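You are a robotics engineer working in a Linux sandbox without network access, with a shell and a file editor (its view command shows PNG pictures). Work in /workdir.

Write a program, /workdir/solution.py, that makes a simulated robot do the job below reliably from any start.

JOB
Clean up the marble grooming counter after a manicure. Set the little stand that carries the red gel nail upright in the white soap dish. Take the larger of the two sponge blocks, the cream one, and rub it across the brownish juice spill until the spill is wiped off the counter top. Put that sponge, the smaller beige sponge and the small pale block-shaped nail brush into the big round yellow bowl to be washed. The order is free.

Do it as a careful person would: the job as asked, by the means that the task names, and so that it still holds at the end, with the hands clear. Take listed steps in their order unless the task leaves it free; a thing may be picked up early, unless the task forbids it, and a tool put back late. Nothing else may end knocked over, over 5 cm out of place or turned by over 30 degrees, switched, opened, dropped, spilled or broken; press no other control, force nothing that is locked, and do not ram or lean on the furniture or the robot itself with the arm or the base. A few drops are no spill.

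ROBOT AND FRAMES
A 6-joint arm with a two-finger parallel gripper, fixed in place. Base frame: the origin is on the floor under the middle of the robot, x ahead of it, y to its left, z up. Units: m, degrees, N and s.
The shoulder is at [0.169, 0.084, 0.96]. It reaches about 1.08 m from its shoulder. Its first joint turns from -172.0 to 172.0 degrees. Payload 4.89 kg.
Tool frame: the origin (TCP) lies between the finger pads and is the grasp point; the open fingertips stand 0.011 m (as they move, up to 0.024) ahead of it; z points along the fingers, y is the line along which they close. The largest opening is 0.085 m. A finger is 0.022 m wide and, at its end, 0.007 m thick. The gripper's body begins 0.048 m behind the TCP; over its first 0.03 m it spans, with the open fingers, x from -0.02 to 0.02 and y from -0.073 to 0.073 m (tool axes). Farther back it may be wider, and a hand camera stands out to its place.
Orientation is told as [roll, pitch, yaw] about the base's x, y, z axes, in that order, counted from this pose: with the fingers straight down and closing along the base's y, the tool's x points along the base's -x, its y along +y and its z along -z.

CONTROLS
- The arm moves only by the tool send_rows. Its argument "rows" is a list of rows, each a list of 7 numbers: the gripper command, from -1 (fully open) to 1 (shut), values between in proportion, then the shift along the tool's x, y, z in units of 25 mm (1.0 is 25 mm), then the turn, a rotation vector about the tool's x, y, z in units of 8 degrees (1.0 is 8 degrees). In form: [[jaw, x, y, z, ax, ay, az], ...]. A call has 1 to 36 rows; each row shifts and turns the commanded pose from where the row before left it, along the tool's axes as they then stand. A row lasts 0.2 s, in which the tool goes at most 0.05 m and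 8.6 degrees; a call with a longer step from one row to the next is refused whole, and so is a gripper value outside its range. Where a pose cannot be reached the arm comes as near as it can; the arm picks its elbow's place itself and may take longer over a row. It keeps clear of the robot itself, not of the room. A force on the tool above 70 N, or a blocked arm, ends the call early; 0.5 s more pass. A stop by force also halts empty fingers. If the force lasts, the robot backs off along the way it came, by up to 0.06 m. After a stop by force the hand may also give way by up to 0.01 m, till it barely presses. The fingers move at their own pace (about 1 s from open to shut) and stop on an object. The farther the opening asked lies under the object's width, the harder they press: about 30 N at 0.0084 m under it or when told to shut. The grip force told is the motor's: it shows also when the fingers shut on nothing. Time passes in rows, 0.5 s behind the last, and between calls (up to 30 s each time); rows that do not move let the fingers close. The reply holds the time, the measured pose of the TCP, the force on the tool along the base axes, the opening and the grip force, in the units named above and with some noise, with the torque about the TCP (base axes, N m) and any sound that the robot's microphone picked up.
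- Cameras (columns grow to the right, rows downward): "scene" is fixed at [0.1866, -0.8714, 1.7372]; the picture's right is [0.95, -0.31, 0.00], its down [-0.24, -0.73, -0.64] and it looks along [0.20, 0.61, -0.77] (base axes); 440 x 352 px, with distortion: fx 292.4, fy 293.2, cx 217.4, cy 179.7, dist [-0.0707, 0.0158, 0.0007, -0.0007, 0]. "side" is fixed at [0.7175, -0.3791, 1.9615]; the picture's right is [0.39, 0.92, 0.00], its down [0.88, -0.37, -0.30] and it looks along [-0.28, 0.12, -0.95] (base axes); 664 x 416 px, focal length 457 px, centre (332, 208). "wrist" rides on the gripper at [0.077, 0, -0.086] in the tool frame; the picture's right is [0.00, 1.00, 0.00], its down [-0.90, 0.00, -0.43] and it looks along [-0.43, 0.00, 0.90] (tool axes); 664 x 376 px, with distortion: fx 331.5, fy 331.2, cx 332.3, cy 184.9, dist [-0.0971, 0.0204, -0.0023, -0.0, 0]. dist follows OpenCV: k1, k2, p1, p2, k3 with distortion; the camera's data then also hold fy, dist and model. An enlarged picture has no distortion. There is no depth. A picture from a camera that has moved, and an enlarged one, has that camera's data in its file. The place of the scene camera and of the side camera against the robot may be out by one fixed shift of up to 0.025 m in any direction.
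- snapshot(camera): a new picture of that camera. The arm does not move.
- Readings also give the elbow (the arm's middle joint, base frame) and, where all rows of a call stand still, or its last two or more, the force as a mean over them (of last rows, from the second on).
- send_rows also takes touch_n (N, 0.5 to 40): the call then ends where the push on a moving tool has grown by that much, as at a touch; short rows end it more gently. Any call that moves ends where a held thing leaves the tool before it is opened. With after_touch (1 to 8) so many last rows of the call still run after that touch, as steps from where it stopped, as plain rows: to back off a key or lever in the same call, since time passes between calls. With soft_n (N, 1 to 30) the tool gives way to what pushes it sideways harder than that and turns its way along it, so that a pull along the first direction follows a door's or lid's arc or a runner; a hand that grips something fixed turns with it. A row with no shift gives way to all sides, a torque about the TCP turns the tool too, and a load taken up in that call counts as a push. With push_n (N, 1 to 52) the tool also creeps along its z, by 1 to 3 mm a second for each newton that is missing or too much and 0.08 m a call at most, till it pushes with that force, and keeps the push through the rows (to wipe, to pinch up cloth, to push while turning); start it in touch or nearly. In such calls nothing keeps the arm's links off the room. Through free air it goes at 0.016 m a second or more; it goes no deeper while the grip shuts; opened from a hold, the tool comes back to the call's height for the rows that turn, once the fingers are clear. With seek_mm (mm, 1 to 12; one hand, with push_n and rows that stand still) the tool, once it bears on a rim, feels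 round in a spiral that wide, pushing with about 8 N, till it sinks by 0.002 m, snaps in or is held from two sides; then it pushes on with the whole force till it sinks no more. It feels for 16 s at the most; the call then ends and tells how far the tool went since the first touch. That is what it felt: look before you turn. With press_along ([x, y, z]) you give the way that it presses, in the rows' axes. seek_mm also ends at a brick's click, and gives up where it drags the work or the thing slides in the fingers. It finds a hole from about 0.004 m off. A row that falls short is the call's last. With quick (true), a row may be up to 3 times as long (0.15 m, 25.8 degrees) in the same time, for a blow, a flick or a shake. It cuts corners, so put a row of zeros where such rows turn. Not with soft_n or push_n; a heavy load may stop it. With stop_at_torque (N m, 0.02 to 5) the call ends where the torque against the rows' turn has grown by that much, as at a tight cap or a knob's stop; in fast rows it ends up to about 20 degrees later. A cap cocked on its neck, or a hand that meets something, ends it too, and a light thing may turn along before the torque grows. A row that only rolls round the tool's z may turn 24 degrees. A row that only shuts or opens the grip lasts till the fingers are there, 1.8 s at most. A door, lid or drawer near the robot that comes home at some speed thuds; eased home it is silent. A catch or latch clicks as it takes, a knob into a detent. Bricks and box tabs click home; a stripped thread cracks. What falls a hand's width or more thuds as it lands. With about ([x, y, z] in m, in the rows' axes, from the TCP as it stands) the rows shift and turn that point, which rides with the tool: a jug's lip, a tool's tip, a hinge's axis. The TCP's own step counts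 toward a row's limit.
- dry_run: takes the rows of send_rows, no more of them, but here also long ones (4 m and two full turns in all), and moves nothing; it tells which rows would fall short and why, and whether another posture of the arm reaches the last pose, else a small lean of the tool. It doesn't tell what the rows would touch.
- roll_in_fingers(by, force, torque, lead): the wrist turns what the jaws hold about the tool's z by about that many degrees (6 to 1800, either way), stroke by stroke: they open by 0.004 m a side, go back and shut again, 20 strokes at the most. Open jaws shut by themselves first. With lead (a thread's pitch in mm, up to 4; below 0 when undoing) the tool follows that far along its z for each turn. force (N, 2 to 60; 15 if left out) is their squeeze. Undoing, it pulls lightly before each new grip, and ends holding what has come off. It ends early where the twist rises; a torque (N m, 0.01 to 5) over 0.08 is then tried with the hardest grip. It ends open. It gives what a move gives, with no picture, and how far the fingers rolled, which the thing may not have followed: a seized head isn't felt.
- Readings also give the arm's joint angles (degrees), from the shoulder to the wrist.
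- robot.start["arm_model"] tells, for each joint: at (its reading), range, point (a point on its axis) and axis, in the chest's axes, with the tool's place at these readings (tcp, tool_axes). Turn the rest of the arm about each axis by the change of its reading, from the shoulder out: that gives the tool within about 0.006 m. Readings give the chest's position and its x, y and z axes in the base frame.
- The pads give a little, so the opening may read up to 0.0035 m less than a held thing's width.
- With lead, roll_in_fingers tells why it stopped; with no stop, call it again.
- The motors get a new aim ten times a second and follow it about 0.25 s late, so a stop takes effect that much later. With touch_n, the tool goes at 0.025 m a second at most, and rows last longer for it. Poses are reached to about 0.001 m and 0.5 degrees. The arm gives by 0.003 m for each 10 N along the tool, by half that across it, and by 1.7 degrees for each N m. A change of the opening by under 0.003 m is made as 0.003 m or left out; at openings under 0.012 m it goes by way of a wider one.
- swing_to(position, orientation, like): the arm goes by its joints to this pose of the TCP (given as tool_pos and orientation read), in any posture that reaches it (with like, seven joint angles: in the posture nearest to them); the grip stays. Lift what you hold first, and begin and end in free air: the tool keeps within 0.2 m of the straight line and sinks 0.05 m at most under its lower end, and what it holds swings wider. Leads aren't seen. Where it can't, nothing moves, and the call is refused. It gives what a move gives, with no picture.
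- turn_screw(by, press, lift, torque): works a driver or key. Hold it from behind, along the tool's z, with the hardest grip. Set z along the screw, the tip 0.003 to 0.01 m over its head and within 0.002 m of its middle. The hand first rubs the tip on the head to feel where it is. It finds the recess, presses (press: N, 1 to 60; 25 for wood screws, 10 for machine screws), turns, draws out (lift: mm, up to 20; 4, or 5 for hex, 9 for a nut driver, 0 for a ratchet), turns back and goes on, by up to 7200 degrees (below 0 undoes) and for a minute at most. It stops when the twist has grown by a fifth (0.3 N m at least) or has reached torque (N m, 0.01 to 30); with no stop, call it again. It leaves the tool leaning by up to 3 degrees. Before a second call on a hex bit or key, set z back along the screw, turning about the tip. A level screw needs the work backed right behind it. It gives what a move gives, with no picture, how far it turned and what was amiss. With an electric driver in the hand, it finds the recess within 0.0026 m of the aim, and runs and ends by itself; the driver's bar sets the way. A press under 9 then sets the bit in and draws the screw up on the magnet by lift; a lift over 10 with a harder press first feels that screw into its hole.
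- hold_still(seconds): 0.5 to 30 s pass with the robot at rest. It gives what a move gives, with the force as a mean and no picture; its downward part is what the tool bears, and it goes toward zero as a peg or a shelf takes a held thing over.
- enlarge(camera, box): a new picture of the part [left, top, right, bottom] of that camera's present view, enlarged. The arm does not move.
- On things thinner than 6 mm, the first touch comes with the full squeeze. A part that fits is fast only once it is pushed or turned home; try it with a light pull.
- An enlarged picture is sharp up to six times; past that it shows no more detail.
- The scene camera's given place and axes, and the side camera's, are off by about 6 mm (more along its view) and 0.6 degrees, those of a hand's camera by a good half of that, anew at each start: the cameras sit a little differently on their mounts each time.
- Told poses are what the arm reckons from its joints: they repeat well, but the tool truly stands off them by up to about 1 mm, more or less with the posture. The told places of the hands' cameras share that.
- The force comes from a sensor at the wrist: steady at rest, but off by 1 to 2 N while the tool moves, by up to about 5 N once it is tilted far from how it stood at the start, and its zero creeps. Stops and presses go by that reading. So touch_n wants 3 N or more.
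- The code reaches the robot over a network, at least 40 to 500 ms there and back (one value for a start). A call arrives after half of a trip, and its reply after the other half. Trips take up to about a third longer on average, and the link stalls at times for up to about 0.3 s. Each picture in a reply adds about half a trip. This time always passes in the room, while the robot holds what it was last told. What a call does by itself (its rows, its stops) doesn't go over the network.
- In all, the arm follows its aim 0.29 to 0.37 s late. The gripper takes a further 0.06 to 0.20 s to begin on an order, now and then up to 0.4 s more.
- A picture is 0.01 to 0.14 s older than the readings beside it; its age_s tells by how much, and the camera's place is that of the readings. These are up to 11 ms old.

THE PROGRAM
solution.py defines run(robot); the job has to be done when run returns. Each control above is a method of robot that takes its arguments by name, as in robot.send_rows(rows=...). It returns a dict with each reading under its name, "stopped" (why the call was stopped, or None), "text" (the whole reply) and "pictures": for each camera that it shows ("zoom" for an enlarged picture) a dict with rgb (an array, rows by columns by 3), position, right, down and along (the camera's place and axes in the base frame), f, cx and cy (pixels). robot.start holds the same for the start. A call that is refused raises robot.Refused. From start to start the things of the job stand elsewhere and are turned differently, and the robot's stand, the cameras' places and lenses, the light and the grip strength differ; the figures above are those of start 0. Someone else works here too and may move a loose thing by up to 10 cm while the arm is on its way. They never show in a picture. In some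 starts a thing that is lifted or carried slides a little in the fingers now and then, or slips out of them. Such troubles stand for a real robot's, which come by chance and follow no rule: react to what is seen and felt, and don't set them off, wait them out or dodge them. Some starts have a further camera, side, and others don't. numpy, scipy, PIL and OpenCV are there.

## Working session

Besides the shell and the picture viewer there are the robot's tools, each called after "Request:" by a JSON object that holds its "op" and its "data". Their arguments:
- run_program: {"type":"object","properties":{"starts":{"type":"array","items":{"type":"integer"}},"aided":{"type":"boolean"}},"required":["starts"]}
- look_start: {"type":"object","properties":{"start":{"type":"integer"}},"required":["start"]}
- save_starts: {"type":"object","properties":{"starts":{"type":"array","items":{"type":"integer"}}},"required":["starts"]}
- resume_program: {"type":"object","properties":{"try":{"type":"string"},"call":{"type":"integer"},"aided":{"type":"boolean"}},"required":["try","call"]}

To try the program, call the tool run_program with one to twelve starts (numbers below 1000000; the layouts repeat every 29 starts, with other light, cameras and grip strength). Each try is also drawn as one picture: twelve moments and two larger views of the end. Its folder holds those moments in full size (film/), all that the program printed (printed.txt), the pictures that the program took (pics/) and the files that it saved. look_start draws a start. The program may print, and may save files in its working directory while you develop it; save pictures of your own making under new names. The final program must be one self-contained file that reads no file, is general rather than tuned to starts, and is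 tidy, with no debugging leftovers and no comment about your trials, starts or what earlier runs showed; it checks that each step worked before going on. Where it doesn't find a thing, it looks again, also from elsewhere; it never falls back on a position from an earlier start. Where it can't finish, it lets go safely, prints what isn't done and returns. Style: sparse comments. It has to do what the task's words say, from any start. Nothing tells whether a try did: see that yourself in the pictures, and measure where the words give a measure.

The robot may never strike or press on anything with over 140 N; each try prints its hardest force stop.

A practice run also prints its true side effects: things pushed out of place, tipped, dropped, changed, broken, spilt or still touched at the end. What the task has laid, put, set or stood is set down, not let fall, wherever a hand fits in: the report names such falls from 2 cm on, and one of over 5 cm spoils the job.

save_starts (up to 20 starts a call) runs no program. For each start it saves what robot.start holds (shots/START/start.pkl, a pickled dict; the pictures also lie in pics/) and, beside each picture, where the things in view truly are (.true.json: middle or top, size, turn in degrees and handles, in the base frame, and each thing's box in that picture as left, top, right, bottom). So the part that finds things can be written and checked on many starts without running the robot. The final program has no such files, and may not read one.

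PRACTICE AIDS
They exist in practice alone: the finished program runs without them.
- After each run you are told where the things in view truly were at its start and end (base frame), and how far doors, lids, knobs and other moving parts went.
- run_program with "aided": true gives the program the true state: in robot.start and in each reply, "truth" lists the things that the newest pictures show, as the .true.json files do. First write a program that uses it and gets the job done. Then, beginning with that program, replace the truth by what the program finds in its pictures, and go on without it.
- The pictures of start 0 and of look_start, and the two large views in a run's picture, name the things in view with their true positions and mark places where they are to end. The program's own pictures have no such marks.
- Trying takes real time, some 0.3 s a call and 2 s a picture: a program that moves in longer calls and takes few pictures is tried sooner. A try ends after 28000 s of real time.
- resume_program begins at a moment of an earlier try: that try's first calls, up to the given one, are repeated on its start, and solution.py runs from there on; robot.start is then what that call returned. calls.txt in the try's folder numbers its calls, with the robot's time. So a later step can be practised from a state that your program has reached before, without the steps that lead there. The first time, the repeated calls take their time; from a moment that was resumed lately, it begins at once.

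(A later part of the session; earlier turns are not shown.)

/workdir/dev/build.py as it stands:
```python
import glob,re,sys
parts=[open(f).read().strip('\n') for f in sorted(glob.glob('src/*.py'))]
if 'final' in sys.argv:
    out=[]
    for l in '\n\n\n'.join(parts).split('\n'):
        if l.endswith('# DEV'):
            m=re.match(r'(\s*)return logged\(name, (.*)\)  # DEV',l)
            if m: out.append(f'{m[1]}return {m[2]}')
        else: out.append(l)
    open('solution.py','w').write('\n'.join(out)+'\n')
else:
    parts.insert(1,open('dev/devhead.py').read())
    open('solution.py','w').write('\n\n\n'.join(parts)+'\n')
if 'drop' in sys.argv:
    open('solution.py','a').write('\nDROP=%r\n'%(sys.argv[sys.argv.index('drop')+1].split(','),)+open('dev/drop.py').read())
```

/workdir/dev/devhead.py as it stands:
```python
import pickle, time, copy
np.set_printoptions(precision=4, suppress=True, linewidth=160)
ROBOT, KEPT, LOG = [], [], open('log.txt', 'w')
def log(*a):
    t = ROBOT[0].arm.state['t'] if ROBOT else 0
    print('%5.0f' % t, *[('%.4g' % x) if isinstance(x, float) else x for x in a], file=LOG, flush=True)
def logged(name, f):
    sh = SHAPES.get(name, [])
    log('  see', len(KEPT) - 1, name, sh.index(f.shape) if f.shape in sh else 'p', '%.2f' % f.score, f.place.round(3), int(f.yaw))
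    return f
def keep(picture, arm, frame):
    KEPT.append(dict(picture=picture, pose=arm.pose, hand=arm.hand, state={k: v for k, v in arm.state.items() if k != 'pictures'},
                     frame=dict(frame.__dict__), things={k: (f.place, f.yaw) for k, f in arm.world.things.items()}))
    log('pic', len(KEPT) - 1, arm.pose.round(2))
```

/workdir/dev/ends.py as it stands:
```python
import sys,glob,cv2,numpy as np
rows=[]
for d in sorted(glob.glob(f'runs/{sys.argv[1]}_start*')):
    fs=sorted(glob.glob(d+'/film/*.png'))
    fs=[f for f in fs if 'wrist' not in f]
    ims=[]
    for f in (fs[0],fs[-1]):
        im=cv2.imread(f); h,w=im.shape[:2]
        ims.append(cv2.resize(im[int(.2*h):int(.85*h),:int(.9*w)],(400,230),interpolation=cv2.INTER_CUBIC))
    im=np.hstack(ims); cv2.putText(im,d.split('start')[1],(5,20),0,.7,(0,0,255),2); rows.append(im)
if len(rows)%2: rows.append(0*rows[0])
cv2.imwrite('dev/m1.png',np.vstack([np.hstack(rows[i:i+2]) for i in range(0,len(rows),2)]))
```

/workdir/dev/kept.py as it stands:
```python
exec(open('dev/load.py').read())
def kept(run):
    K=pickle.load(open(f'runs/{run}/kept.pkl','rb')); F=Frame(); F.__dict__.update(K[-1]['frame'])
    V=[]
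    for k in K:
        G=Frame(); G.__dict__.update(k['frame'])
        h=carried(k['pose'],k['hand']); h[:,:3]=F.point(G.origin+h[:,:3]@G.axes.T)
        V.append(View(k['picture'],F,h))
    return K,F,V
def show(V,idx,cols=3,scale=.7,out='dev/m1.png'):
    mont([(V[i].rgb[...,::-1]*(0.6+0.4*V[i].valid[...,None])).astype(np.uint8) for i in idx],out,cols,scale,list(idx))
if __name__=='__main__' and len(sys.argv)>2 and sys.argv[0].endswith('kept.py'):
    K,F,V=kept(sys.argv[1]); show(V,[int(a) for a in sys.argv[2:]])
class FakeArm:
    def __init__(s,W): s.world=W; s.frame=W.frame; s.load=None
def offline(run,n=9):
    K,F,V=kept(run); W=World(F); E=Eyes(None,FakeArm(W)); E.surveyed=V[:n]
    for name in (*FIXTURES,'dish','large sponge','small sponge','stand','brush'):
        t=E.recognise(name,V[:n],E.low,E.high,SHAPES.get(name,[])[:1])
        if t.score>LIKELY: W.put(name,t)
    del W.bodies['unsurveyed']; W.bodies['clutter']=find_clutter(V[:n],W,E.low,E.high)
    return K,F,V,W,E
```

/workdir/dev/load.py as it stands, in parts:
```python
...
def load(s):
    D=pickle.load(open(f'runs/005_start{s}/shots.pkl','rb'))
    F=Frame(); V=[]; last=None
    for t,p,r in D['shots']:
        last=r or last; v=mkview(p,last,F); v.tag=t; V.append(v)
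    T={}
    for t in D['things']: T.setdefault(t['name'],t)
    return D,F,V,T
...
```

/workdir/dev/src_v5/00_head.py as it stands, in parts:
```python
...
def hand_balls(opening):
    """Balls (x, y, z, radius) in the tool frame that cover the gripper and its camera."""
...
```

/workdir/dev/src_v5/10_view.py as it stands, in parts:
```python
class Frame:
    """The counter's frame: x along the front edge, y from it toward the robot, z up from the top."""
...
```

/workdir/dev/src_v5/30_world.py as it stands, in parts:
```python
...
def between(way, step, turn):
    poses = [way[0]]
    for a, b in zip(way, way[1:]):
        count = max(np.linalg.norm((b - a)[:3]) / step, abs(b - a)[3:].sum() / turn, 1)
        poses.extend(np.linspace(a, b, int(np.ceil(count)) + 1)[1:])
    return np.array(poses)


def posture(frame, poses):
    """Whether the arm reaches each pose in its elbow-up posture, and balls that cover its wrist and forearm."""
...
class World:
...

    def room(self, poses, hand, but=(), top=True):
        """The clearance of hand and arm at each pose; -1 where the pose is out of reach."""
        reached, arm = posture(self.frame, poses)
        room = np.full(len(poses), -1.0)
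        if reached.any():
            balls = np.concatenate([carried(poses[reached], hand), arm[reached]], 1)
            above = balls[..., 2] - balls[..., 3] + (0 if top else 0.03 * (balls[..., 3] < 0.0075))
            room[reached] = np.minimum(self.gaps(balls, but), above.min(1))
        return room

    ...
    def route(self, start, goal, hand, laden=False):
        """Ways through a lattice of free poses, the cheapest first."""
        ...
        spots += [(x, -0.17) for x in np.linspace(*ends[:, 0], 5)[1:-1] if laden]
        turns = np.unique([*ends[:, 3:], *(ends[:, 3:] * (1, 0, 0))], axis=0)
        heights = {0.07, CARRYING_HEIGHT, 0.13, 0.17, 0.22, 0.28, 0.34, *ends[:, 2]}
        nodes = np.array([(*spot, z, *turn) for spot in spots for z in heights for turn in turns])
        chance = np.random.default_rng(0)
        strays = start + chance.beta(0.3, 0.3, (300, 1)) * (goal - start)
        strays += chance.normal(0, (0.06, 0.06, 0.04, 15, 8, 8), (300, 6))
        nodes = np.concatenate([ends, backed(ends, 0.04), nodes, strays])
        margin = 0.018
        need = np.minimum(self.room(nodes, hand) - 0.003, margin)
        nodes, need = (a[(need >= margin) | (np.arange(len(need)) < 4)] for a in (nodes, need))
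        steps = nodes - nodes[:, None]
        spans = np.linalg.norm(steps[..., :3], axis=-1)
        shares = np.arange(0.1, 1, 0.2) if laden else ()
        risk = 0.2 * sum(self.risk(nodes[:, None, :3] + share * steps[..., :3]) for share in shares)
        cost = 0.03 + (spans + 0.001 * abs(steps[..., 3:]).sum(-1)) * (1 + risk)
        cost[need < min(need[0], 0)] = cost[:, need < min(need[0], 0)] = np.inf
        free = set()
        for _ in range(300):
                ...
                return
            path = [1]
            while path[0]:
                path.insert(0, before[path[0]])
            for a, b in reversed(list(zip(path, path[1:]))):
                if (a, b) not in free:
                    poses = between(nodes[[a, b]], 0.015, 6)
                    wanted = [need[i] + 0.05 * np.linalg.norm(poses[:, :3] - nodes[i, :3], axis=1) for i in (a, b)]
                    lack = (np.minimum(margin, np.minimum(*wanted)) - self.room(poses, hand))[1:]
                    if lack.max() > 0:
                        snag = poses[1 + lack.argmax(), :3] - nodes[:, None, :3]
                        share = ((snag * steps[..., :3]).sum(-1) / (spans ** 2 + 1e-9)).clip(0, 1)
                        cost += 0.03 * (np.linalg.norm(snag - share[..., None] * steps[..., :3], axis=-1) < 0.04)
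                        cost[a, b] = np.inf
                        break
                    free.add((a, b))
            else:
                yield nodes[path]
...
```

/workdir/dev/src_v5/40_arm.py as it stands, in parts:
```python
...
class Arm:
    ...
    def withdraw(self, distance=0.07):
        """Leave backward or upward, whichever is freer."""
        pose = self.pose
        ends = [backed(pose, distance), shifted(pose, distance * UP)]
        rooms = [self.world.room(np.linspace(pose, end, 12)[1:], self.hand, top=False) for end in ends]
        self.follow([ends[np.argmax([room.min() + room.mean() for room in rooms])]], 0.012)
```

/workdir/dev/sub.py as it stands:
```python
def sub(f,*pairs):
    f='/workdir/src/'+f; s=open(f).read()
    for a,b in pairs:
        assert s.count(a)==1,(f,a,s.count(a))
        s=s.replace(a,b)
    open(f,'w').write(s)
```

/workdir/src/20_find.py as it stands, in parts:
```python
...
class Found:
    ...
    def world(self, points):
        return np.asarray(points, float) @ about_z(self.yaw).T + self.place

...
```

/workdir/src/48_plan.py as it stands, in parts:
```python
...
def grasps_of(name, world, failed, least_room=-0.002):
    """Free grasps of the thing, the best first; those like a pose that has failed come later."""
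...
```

View /workdir/dev/m1.png

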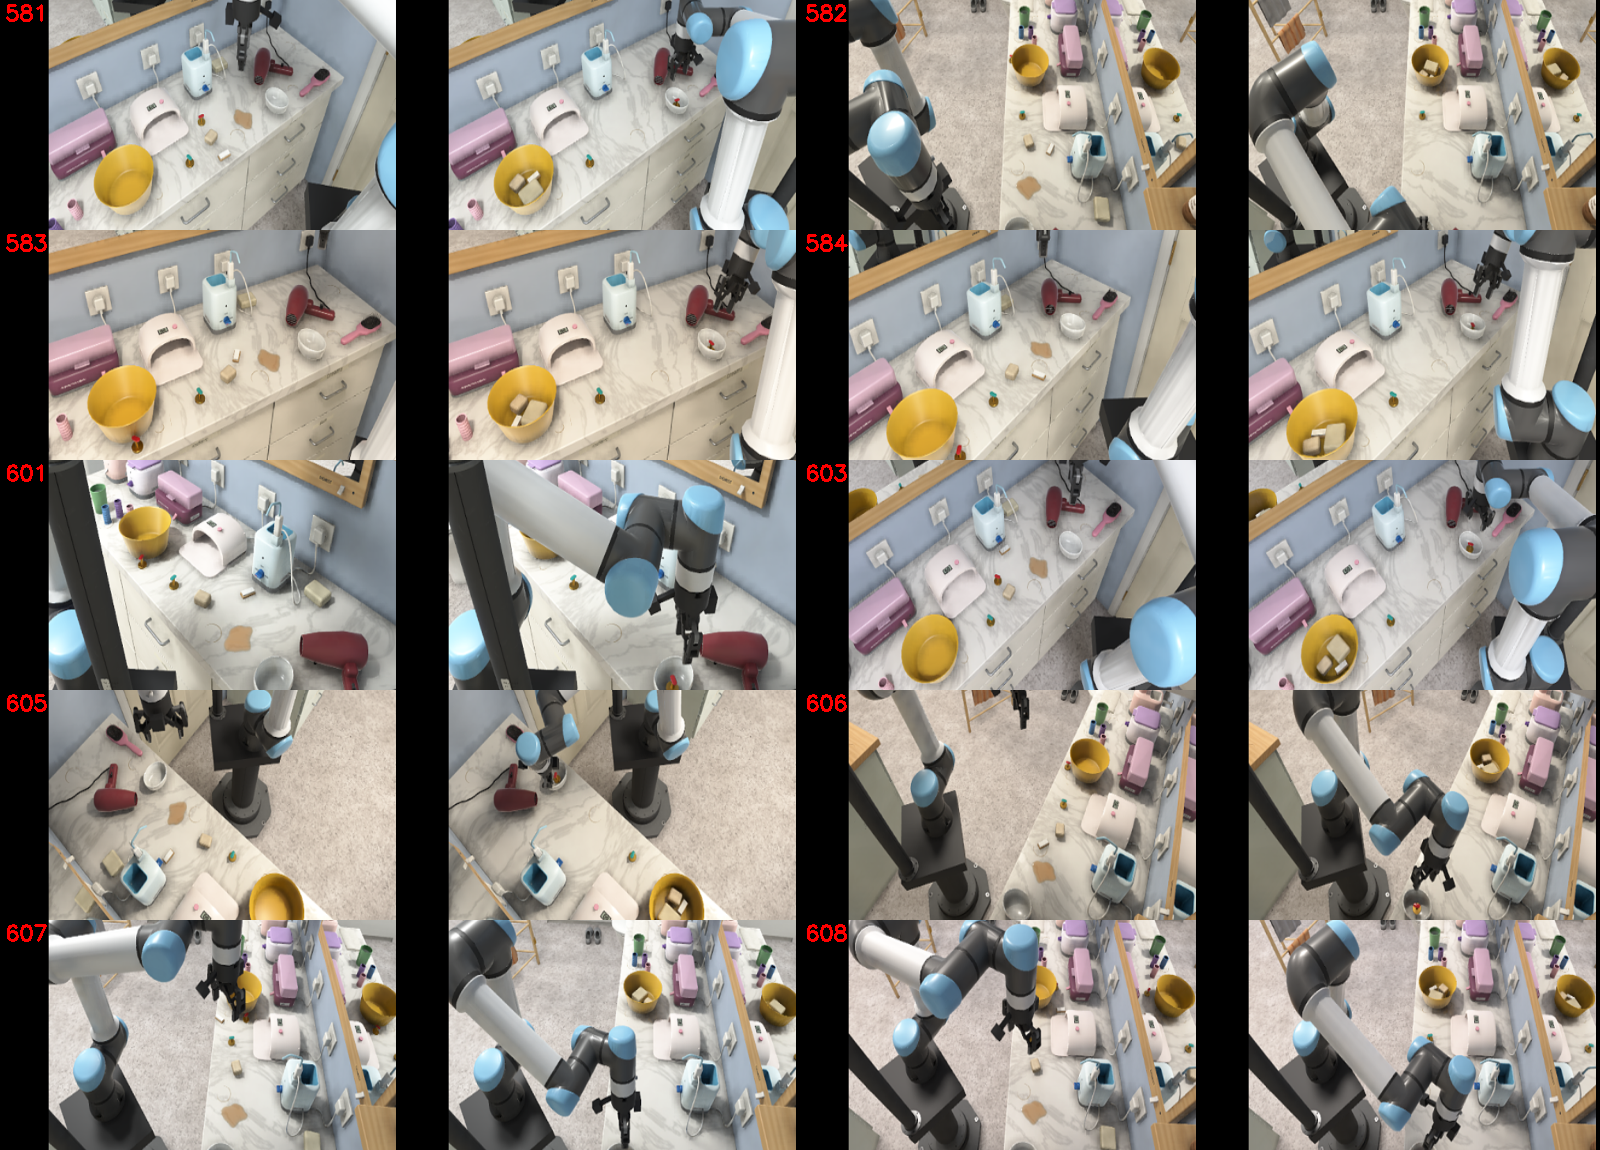

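```bash
cd /workdir && grep -E "see .* flosser|frame" runs/027_start608/log.txt | cut -c1-200; for d in runs/027_*; do echo $d $(grep -A4 "grasp large" $d/log.txt | head -1 | cut -c1-120); grep -A14 "grasp large" $d/log.txt | grep way | head -1 | cut -c1-260; done; cat > dev/t26.py <<'E'
exec(open('dev/kept.py').read())
K,F,V,W,E=offline('027_start608',14)
print(W.things['flosser'].place, W.things['large sponge'].place)
g=next(grasps_of('large sponge',W,[])); print(g.pose)
hand=np.concatenate([hand_balls(.038),g.balls])
del W.bodies['large sponge']
P=between(np.array([[-0.19,-0.42,0.1,-5.3,0,0],[-0.14,-0.17,0.07,-5.3,0,0]]),.015,6)
print((1000*W.room(P,hand)).round(0)); print((1000*W.room(P,hand_balls(.038))).round(0)); print((1000*W.room(P,g.balls)).round(0)); print(len(g.balls))
E
python dev/t26.py
```

```text
   37 frame 45 [ 0.3306 -0.3425  0.8404] [-0.0035  0.0001  0.0054 -0.0003 -0.0029  0.    ] 11
   37   see 9 flosser 0 0.76 [-0.032 -0.304  0.   ] 0
   69 frame 45 [ 0.3306 -0.3425  0.8401] [-0.0035  0.0001  0.0055 -0.0001 -0.0028  0.    ] 15
   69   see 13 flosser 0 0.75 [-0.032 -0.304  0.   ] 0
runs/027_start581 260 grasp large sponge [-0.0488 -0.4213 0.0317 -5. 0. 0. ] w 0.03843 0.083 room 0.01266 0.09402
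  289   way [-0.05, -0.42, 0.1, -4.8, -0.1, 0.2] [-0.08, -0.36, 0.08, -4.04, 1.23, -1.66] [-0.09, -0.34, 0.12, -31.08, 8.23, -8.4] [-0.07, -0.27, 0.14, -13.08, -13.4, -8.88] [0.0, -0.17, 0.08, -4.8, -0.2, -0.3]
runs/027_start582 366 grasp large sponge [-0.1498 -0.421 0.0342 -5. 0. -8. ] w 0.03843 0.083 room 0.01561 0.32
  389   way [-0.15, -0.41, 0.1, -5.2, -0.4, -7.7] [-0.19, -0.38, 0.13, -0.6, 1.74, -17.09] [-0.17, -0.24, 0.15, -21.02, -1.78, -9.78] [-0.09, -0.17, 0.08, -5.2, 0.1, -8.3]
runs/027_start583 324 grasp large sponge [ 0.0003 -0.4196 0.0317 -5. 0. 0. ] w 0.03843 0.083 room 0.01442 0
  347   way [0.0, -0.42, 0.1, -4.8, 0.0, 0.1] [-0.04, -0.31, 0.13, -12.5, 15.83, -1.81] [-0.02, -0.24, 0.15, -20.62, -1.88, -1.48] [0.05, -0.17, 0.07, -4.8, 0.0, 0.0]
runs/027_start584 318 grasp large sponge [-0.099 -0.4218 0.0317 -5. 0. 0. ] w 0.03843 0.083 room 0.01219 0.1268
  337   way [-0.1, -0.42, 0.1, -5.0, -0.1, 0.4] [-0.14, -0.31, 0.13, -12.7, 15.73, -1.76] [-0.07, -0.17, 0.13, -5.0, -0.1, -0.4] [-0.04, -0.17, 0.07, -5.0, -0.1, -0.4]
runs/027_start601 260 grasp large sponge [-0.2017 -0.4217 0.0326 -5. -5. 0. ] w 0.03843 0.083 room 0.01278 0.1453
  284   way [-0.21, -0.42, 0.1, -4.8, -4.9, -0.1] [-0.26, -0.37, 0.07, -16.55, 2.28, -9.4] [-0.16, -0.17, 0.07, -19.8, -4.9, -0.1] [-0.16, -0.16, 0.08, -19.8, -4.9, -0.1]
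runs/027_start603 313 grasp large sponge [-0.0411 -0.4229 0.0317 -5. 0. 0. ] w 0.03843 0.083 room 0.01107 0.205
  332   way [-0.04, -0.42, 0.1, -5.0, 0.0, 0.2] [-0.08, -0.31, 0.13, -12.7, 15.83, -1.71] [-0.03, -0.17, 0.13, -5.0, 0.0, 0.0] [0.01, -0.17, 0.07, -5.0, 0.0, 0.1]
runs/027_start605 288 grasp large sponge [-0.1007 -0.4218 0.0317 -5. 0. 0. ] w 0.03843 0.083 room 0.01219 0.1268
  304   way [-0.1, -0.42, 0.1, -5.0, -0.1, 0.2] [-0.14, -0.31, 0.13, -12.7, 15.73, -1.92] [-0.07, -0.17, 0.13, -5.0, -0.1, -0.5] [-0.05, -0.17, 0.07, -5.0, -0.1, -0.5]
runs/027_start606 270 grasp large sponge [-0.0019 -0.4196 0.0317 -5. 0. 0. ] w 0.03843 0.083 room 0.01442 0
  289   way [-0.0, -0.42, 0.1, -4.7, 0.1, -0.2] [-0.04, -0.31, 0.13, -12.4, 15.93, -2.04] [0.03, -0.17, 0.13, -4.7, 0.1, -0.2] [0.05, -0.17, 0.07, -4.7, 0.1, -0.1]
runs/027_start607 253 grasp large sponge [-0.0493 -0.4208 0.0317 -5. 0. 0. ] w 0.03843 0.083 room 0.01316 0.05902
  274   way [-0.05, -0.42, 0.1, -5.3, -0.3, 0.2] [-0.08, -0.36, 0.08, -4.54, 1.04, -1.65] [-0.09, -0.31, 0.13, -13.0, 15.7, -1.68] [-0.02, -0.17, 0.13, -5.3, 0.2, 0.2] [0.0, -0.17, 0.07, -5.3, 0.2, 0.2]
runs/027_start608 328 grasp large sponge [-0.1923 -0.4224 0.0317 -5. 0. 0. ] w 0.03843 0.083 room 0.01157 0.17
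  354   way [-0.19, -0.42, 0.1, -5.3, -0.1, 0.4] [-0.14, -0.17, 0.07, -5.3, 0.3, -0.1]
[-0.0323 -0.3048  0.    ] [-0.1919 -0.4212  0.    ]
[-0.1919 -0.4212  0.0317 -5.      0.      0.    ]
[14. 14. 13.  6. -4. -6. -2. -3. -1. -0.  6.  7. 14. 24. 30. 30. 30. 30. 30.]
[14. 14. 13. 11.  9.  5. -1. -3.  2. -0.  6.  7. 14. 24. 30. 30. 30. 30. 30.]
[14. 14. 13.  6. -4. -6. -2. -2. -1.  2. 10. 21. 30. 28. 30. 30. 30. 30. 30.]
60
```

```bash
cd /workdir && cat > dev/t27.py <<'E'
exec(open('dev/kept.py').read())
K,F,V=kept('027_start608')
for d in ([0,0,0,0,0,0],[0,0,0,-.3,-.1,.4],[0,0,0,0,0,.5],[0,0,0,0,0,-.5],[0,-.002,0,0,0,0],[0,0,.002,0,0,0]):
    p=np.array([[-0.1923,-0.4224,0.1017,-5,0,0]])+d
    print(d,posture(F,p)[0])
for k in K[-7:]: print(k['pose'].round(3),k['state']['joint angles'])
import glob
for r in sorted(glob.glob('runs/02[67]_*/kept.pkl')):
    K=pickle.load(open(r,'rb')); bad=[]
    for i,k in enumerate(K):
        G=Frame(); G.__dict__.update(k['frame'])
        if not posture(G,k['pose'][None])[0][0]: bad.append(i)
    print(r,bad)
E
python dev/t27.py
```

```text
[0, 0, 0, 0, 0, 0] [ True]
[0, 0, 0, -0.3, -0.1, 0.4] [False]
[0, 0, 0, 0, 0, 0.5] [False]
[0, 0, 0, 0, 0, -0.5] [ True]
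[0, -0.002, 0, 0, 0, 0] [False]
[0, 0, 0.002, 0, 0, 0] [False]
[   0.389   -0.119    0.148 -109.9      0.3     -9.3  ] [-22.9, 26.4, 0.0, 78.8, 98.7, 96.7, 42.4]
[   0.388   -0.118    0.191 -109.9     -0.2     -0.2  ] [-25.4, 20.6, 0.0, 82.0, 102.7, 90.3, 39.5]
[   0.387   -0.117    0.188 -210.1     -0.1     -0.1  ] [-25.5, 20.7, 0.0, 82.3, 102.8, 90.0, 139.5]
[  -0.267   -0.087    0.212 -210.       0.      -0.1  ] [-89.1, 15.1, 0.0, 86.3, 101.2, 90.0, 75.9]
[  -0.27    -0.075    0.211 -110.2      0.       0.3  ] [-90.3, 14.0, 0.0, 87.8, 101.6, 89.7, -25.1]
[  -0.277   -0.091    0.151 -110.3     -0.2     -0.1  ] [-89.5, 18.3, 0.0, 91.3, 109.8, 90.1, -24.3]
[  -0.248   -0.12     0.142 -130.1     -0.2    -20.   ] [-78.0, 23.5, 0.0, 87.0, 108.1, 109.9, 7.5]
runs/026_start143/kept.pkl [55, 83, 86, 95, 104]
runs/026_start20/kept.pkl []
runs/026_start22/kept.pkl []
runs/026_start24/kept.pkl []
runs/026_start27/kept.pkl []
runs/026_start51/kept.pkl []
runs/026_start56/kept.pkl []
runs/026_start85/kept.pkl []
runs/027_start581/kept.pkl []
runs/027_start582/kept.pkl []
runs/027_start583/kept.pkl []
runs/027_start584/kept.pkl []
runs/027_start601/kept.pkl []
runs/027_start603/kept.pkl []
runs/027_start605/kept.pkl []
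runs/027_start606/kept.pkl []
runs/027_start607/kept.pkl []
runs/027_start608/kept.pkl [42]
```

```bash
cd /workdir && python - <<'E'
exec(open('dev/sub.py').read())
sub('30_world.py',("""    def room(self, poses, hand, but=(), top=True):
        \"\"\"The clearance of hand and arm at each pose; -1 where the pose is out of reach.\"\"\"
        reached, arm = posture(self.frame, poses)
""","""    def room(self, poses, hand, but=(), top=True, anywhere=False):
        \"\"\"The clearance of hand and arm at each pose; -1 where it is out of easy reach, unless anywhere is set.\"\"\"
        reached, arm = posture(self.frame, poses)
        reached |= anywhere
"""),
("""        margin = 0.018
        need = np.minimum(self.room(nodes, hand) - 0.003, margin)
""","""        margin, stretched = 0.018, not posture(self.frame, ends)[0][0]
        need = np.minimum(self.room(nodes, hand, anywhere=np.arange(len(nodes)) == 0) - 0.003, margin)
"""),
("""                    lack = (np.minimum(margin, np.minimum(*wanted)) - self.room(poses, hand))[1:]
""","""                    room = self.room(poses, hand, anywhere=stretched and a == 0)
                    lack = (np.minimum(margin, np.minimum(*wanted)) - room)[1:]
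"""))
sub('40_arm.py',("""        rooms = [self.world.room(np.linspace(pose, end, 12)[1:], self.hand, top=False) for end in ends]
""","""        rooms = [self.world.room(np.linspace(pose, end, 12)[1:], self.hand, top=False, anywhere=True) for end in ends]
"""))
E
python dev/build.py final && python dev/lint.py; python dev/build.py; cat >> dev/t26.py <<'E'
import time
for d in ([0,0,0,0,0,0],[0,0,0,-.3,-.1,.4],[0,-.002,0.002,0,0,0]):
    t=time.time(); w=next(W.route(np.array([-0.1923,-0.4224,0.1017,-5,0,0])+d,np.array([-0.14,-0.17,0.075,-5.3,0,0]),hand,True))
    print(w.round(2).tolist(), W.room(between(w,.005,2),hand,anywhere=True).min().round(4), round(time.time()-t,1))
E
python dev/t26.py | tail -3
```

```text
unused def run
undefined []
long [] dev [] 1539
[[-0.19, -0.42, 0.1, -5.0, 0.0, 0.0], [-0.22, -0.36, 0.09, -4.24, 1.33, -1.85], [-0.21, -0.24, 0.15, -21.12, -1.88, -1.48], [-0.14, -0.17, 0.08, -5.3, 0.0, 0.0]] 0.0116 0.2
[[-0.19, -0.42, 0.1, -5.3, -0.1, 0.4], [-0.22, -0.36, 0.09, -4.54, 1.23, -1.46], [-0.21, -0.24, 0.15, -21.12, -1.88, -1.48], [-0.14, -0.17, 0.08, -5.3, 0.0, 0.0]] 0.0099 0.2
[[-0.19, -0.42, 0.1, -5.0, 0.0, 0.0], [-0.23, -0.31, 0.13, -12.81, 15.83, -1.88], [-0.21, -0.27, 0.14, -13.34, -13.28, -8.99], [-0.14, -0.17, 0.08, -5.3, 0.0, 0.0]] 0.0096 0.2
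```

```bash
cd /workdir; python dev/build.py; grep -c DEV solution.py
```

```text
22
```

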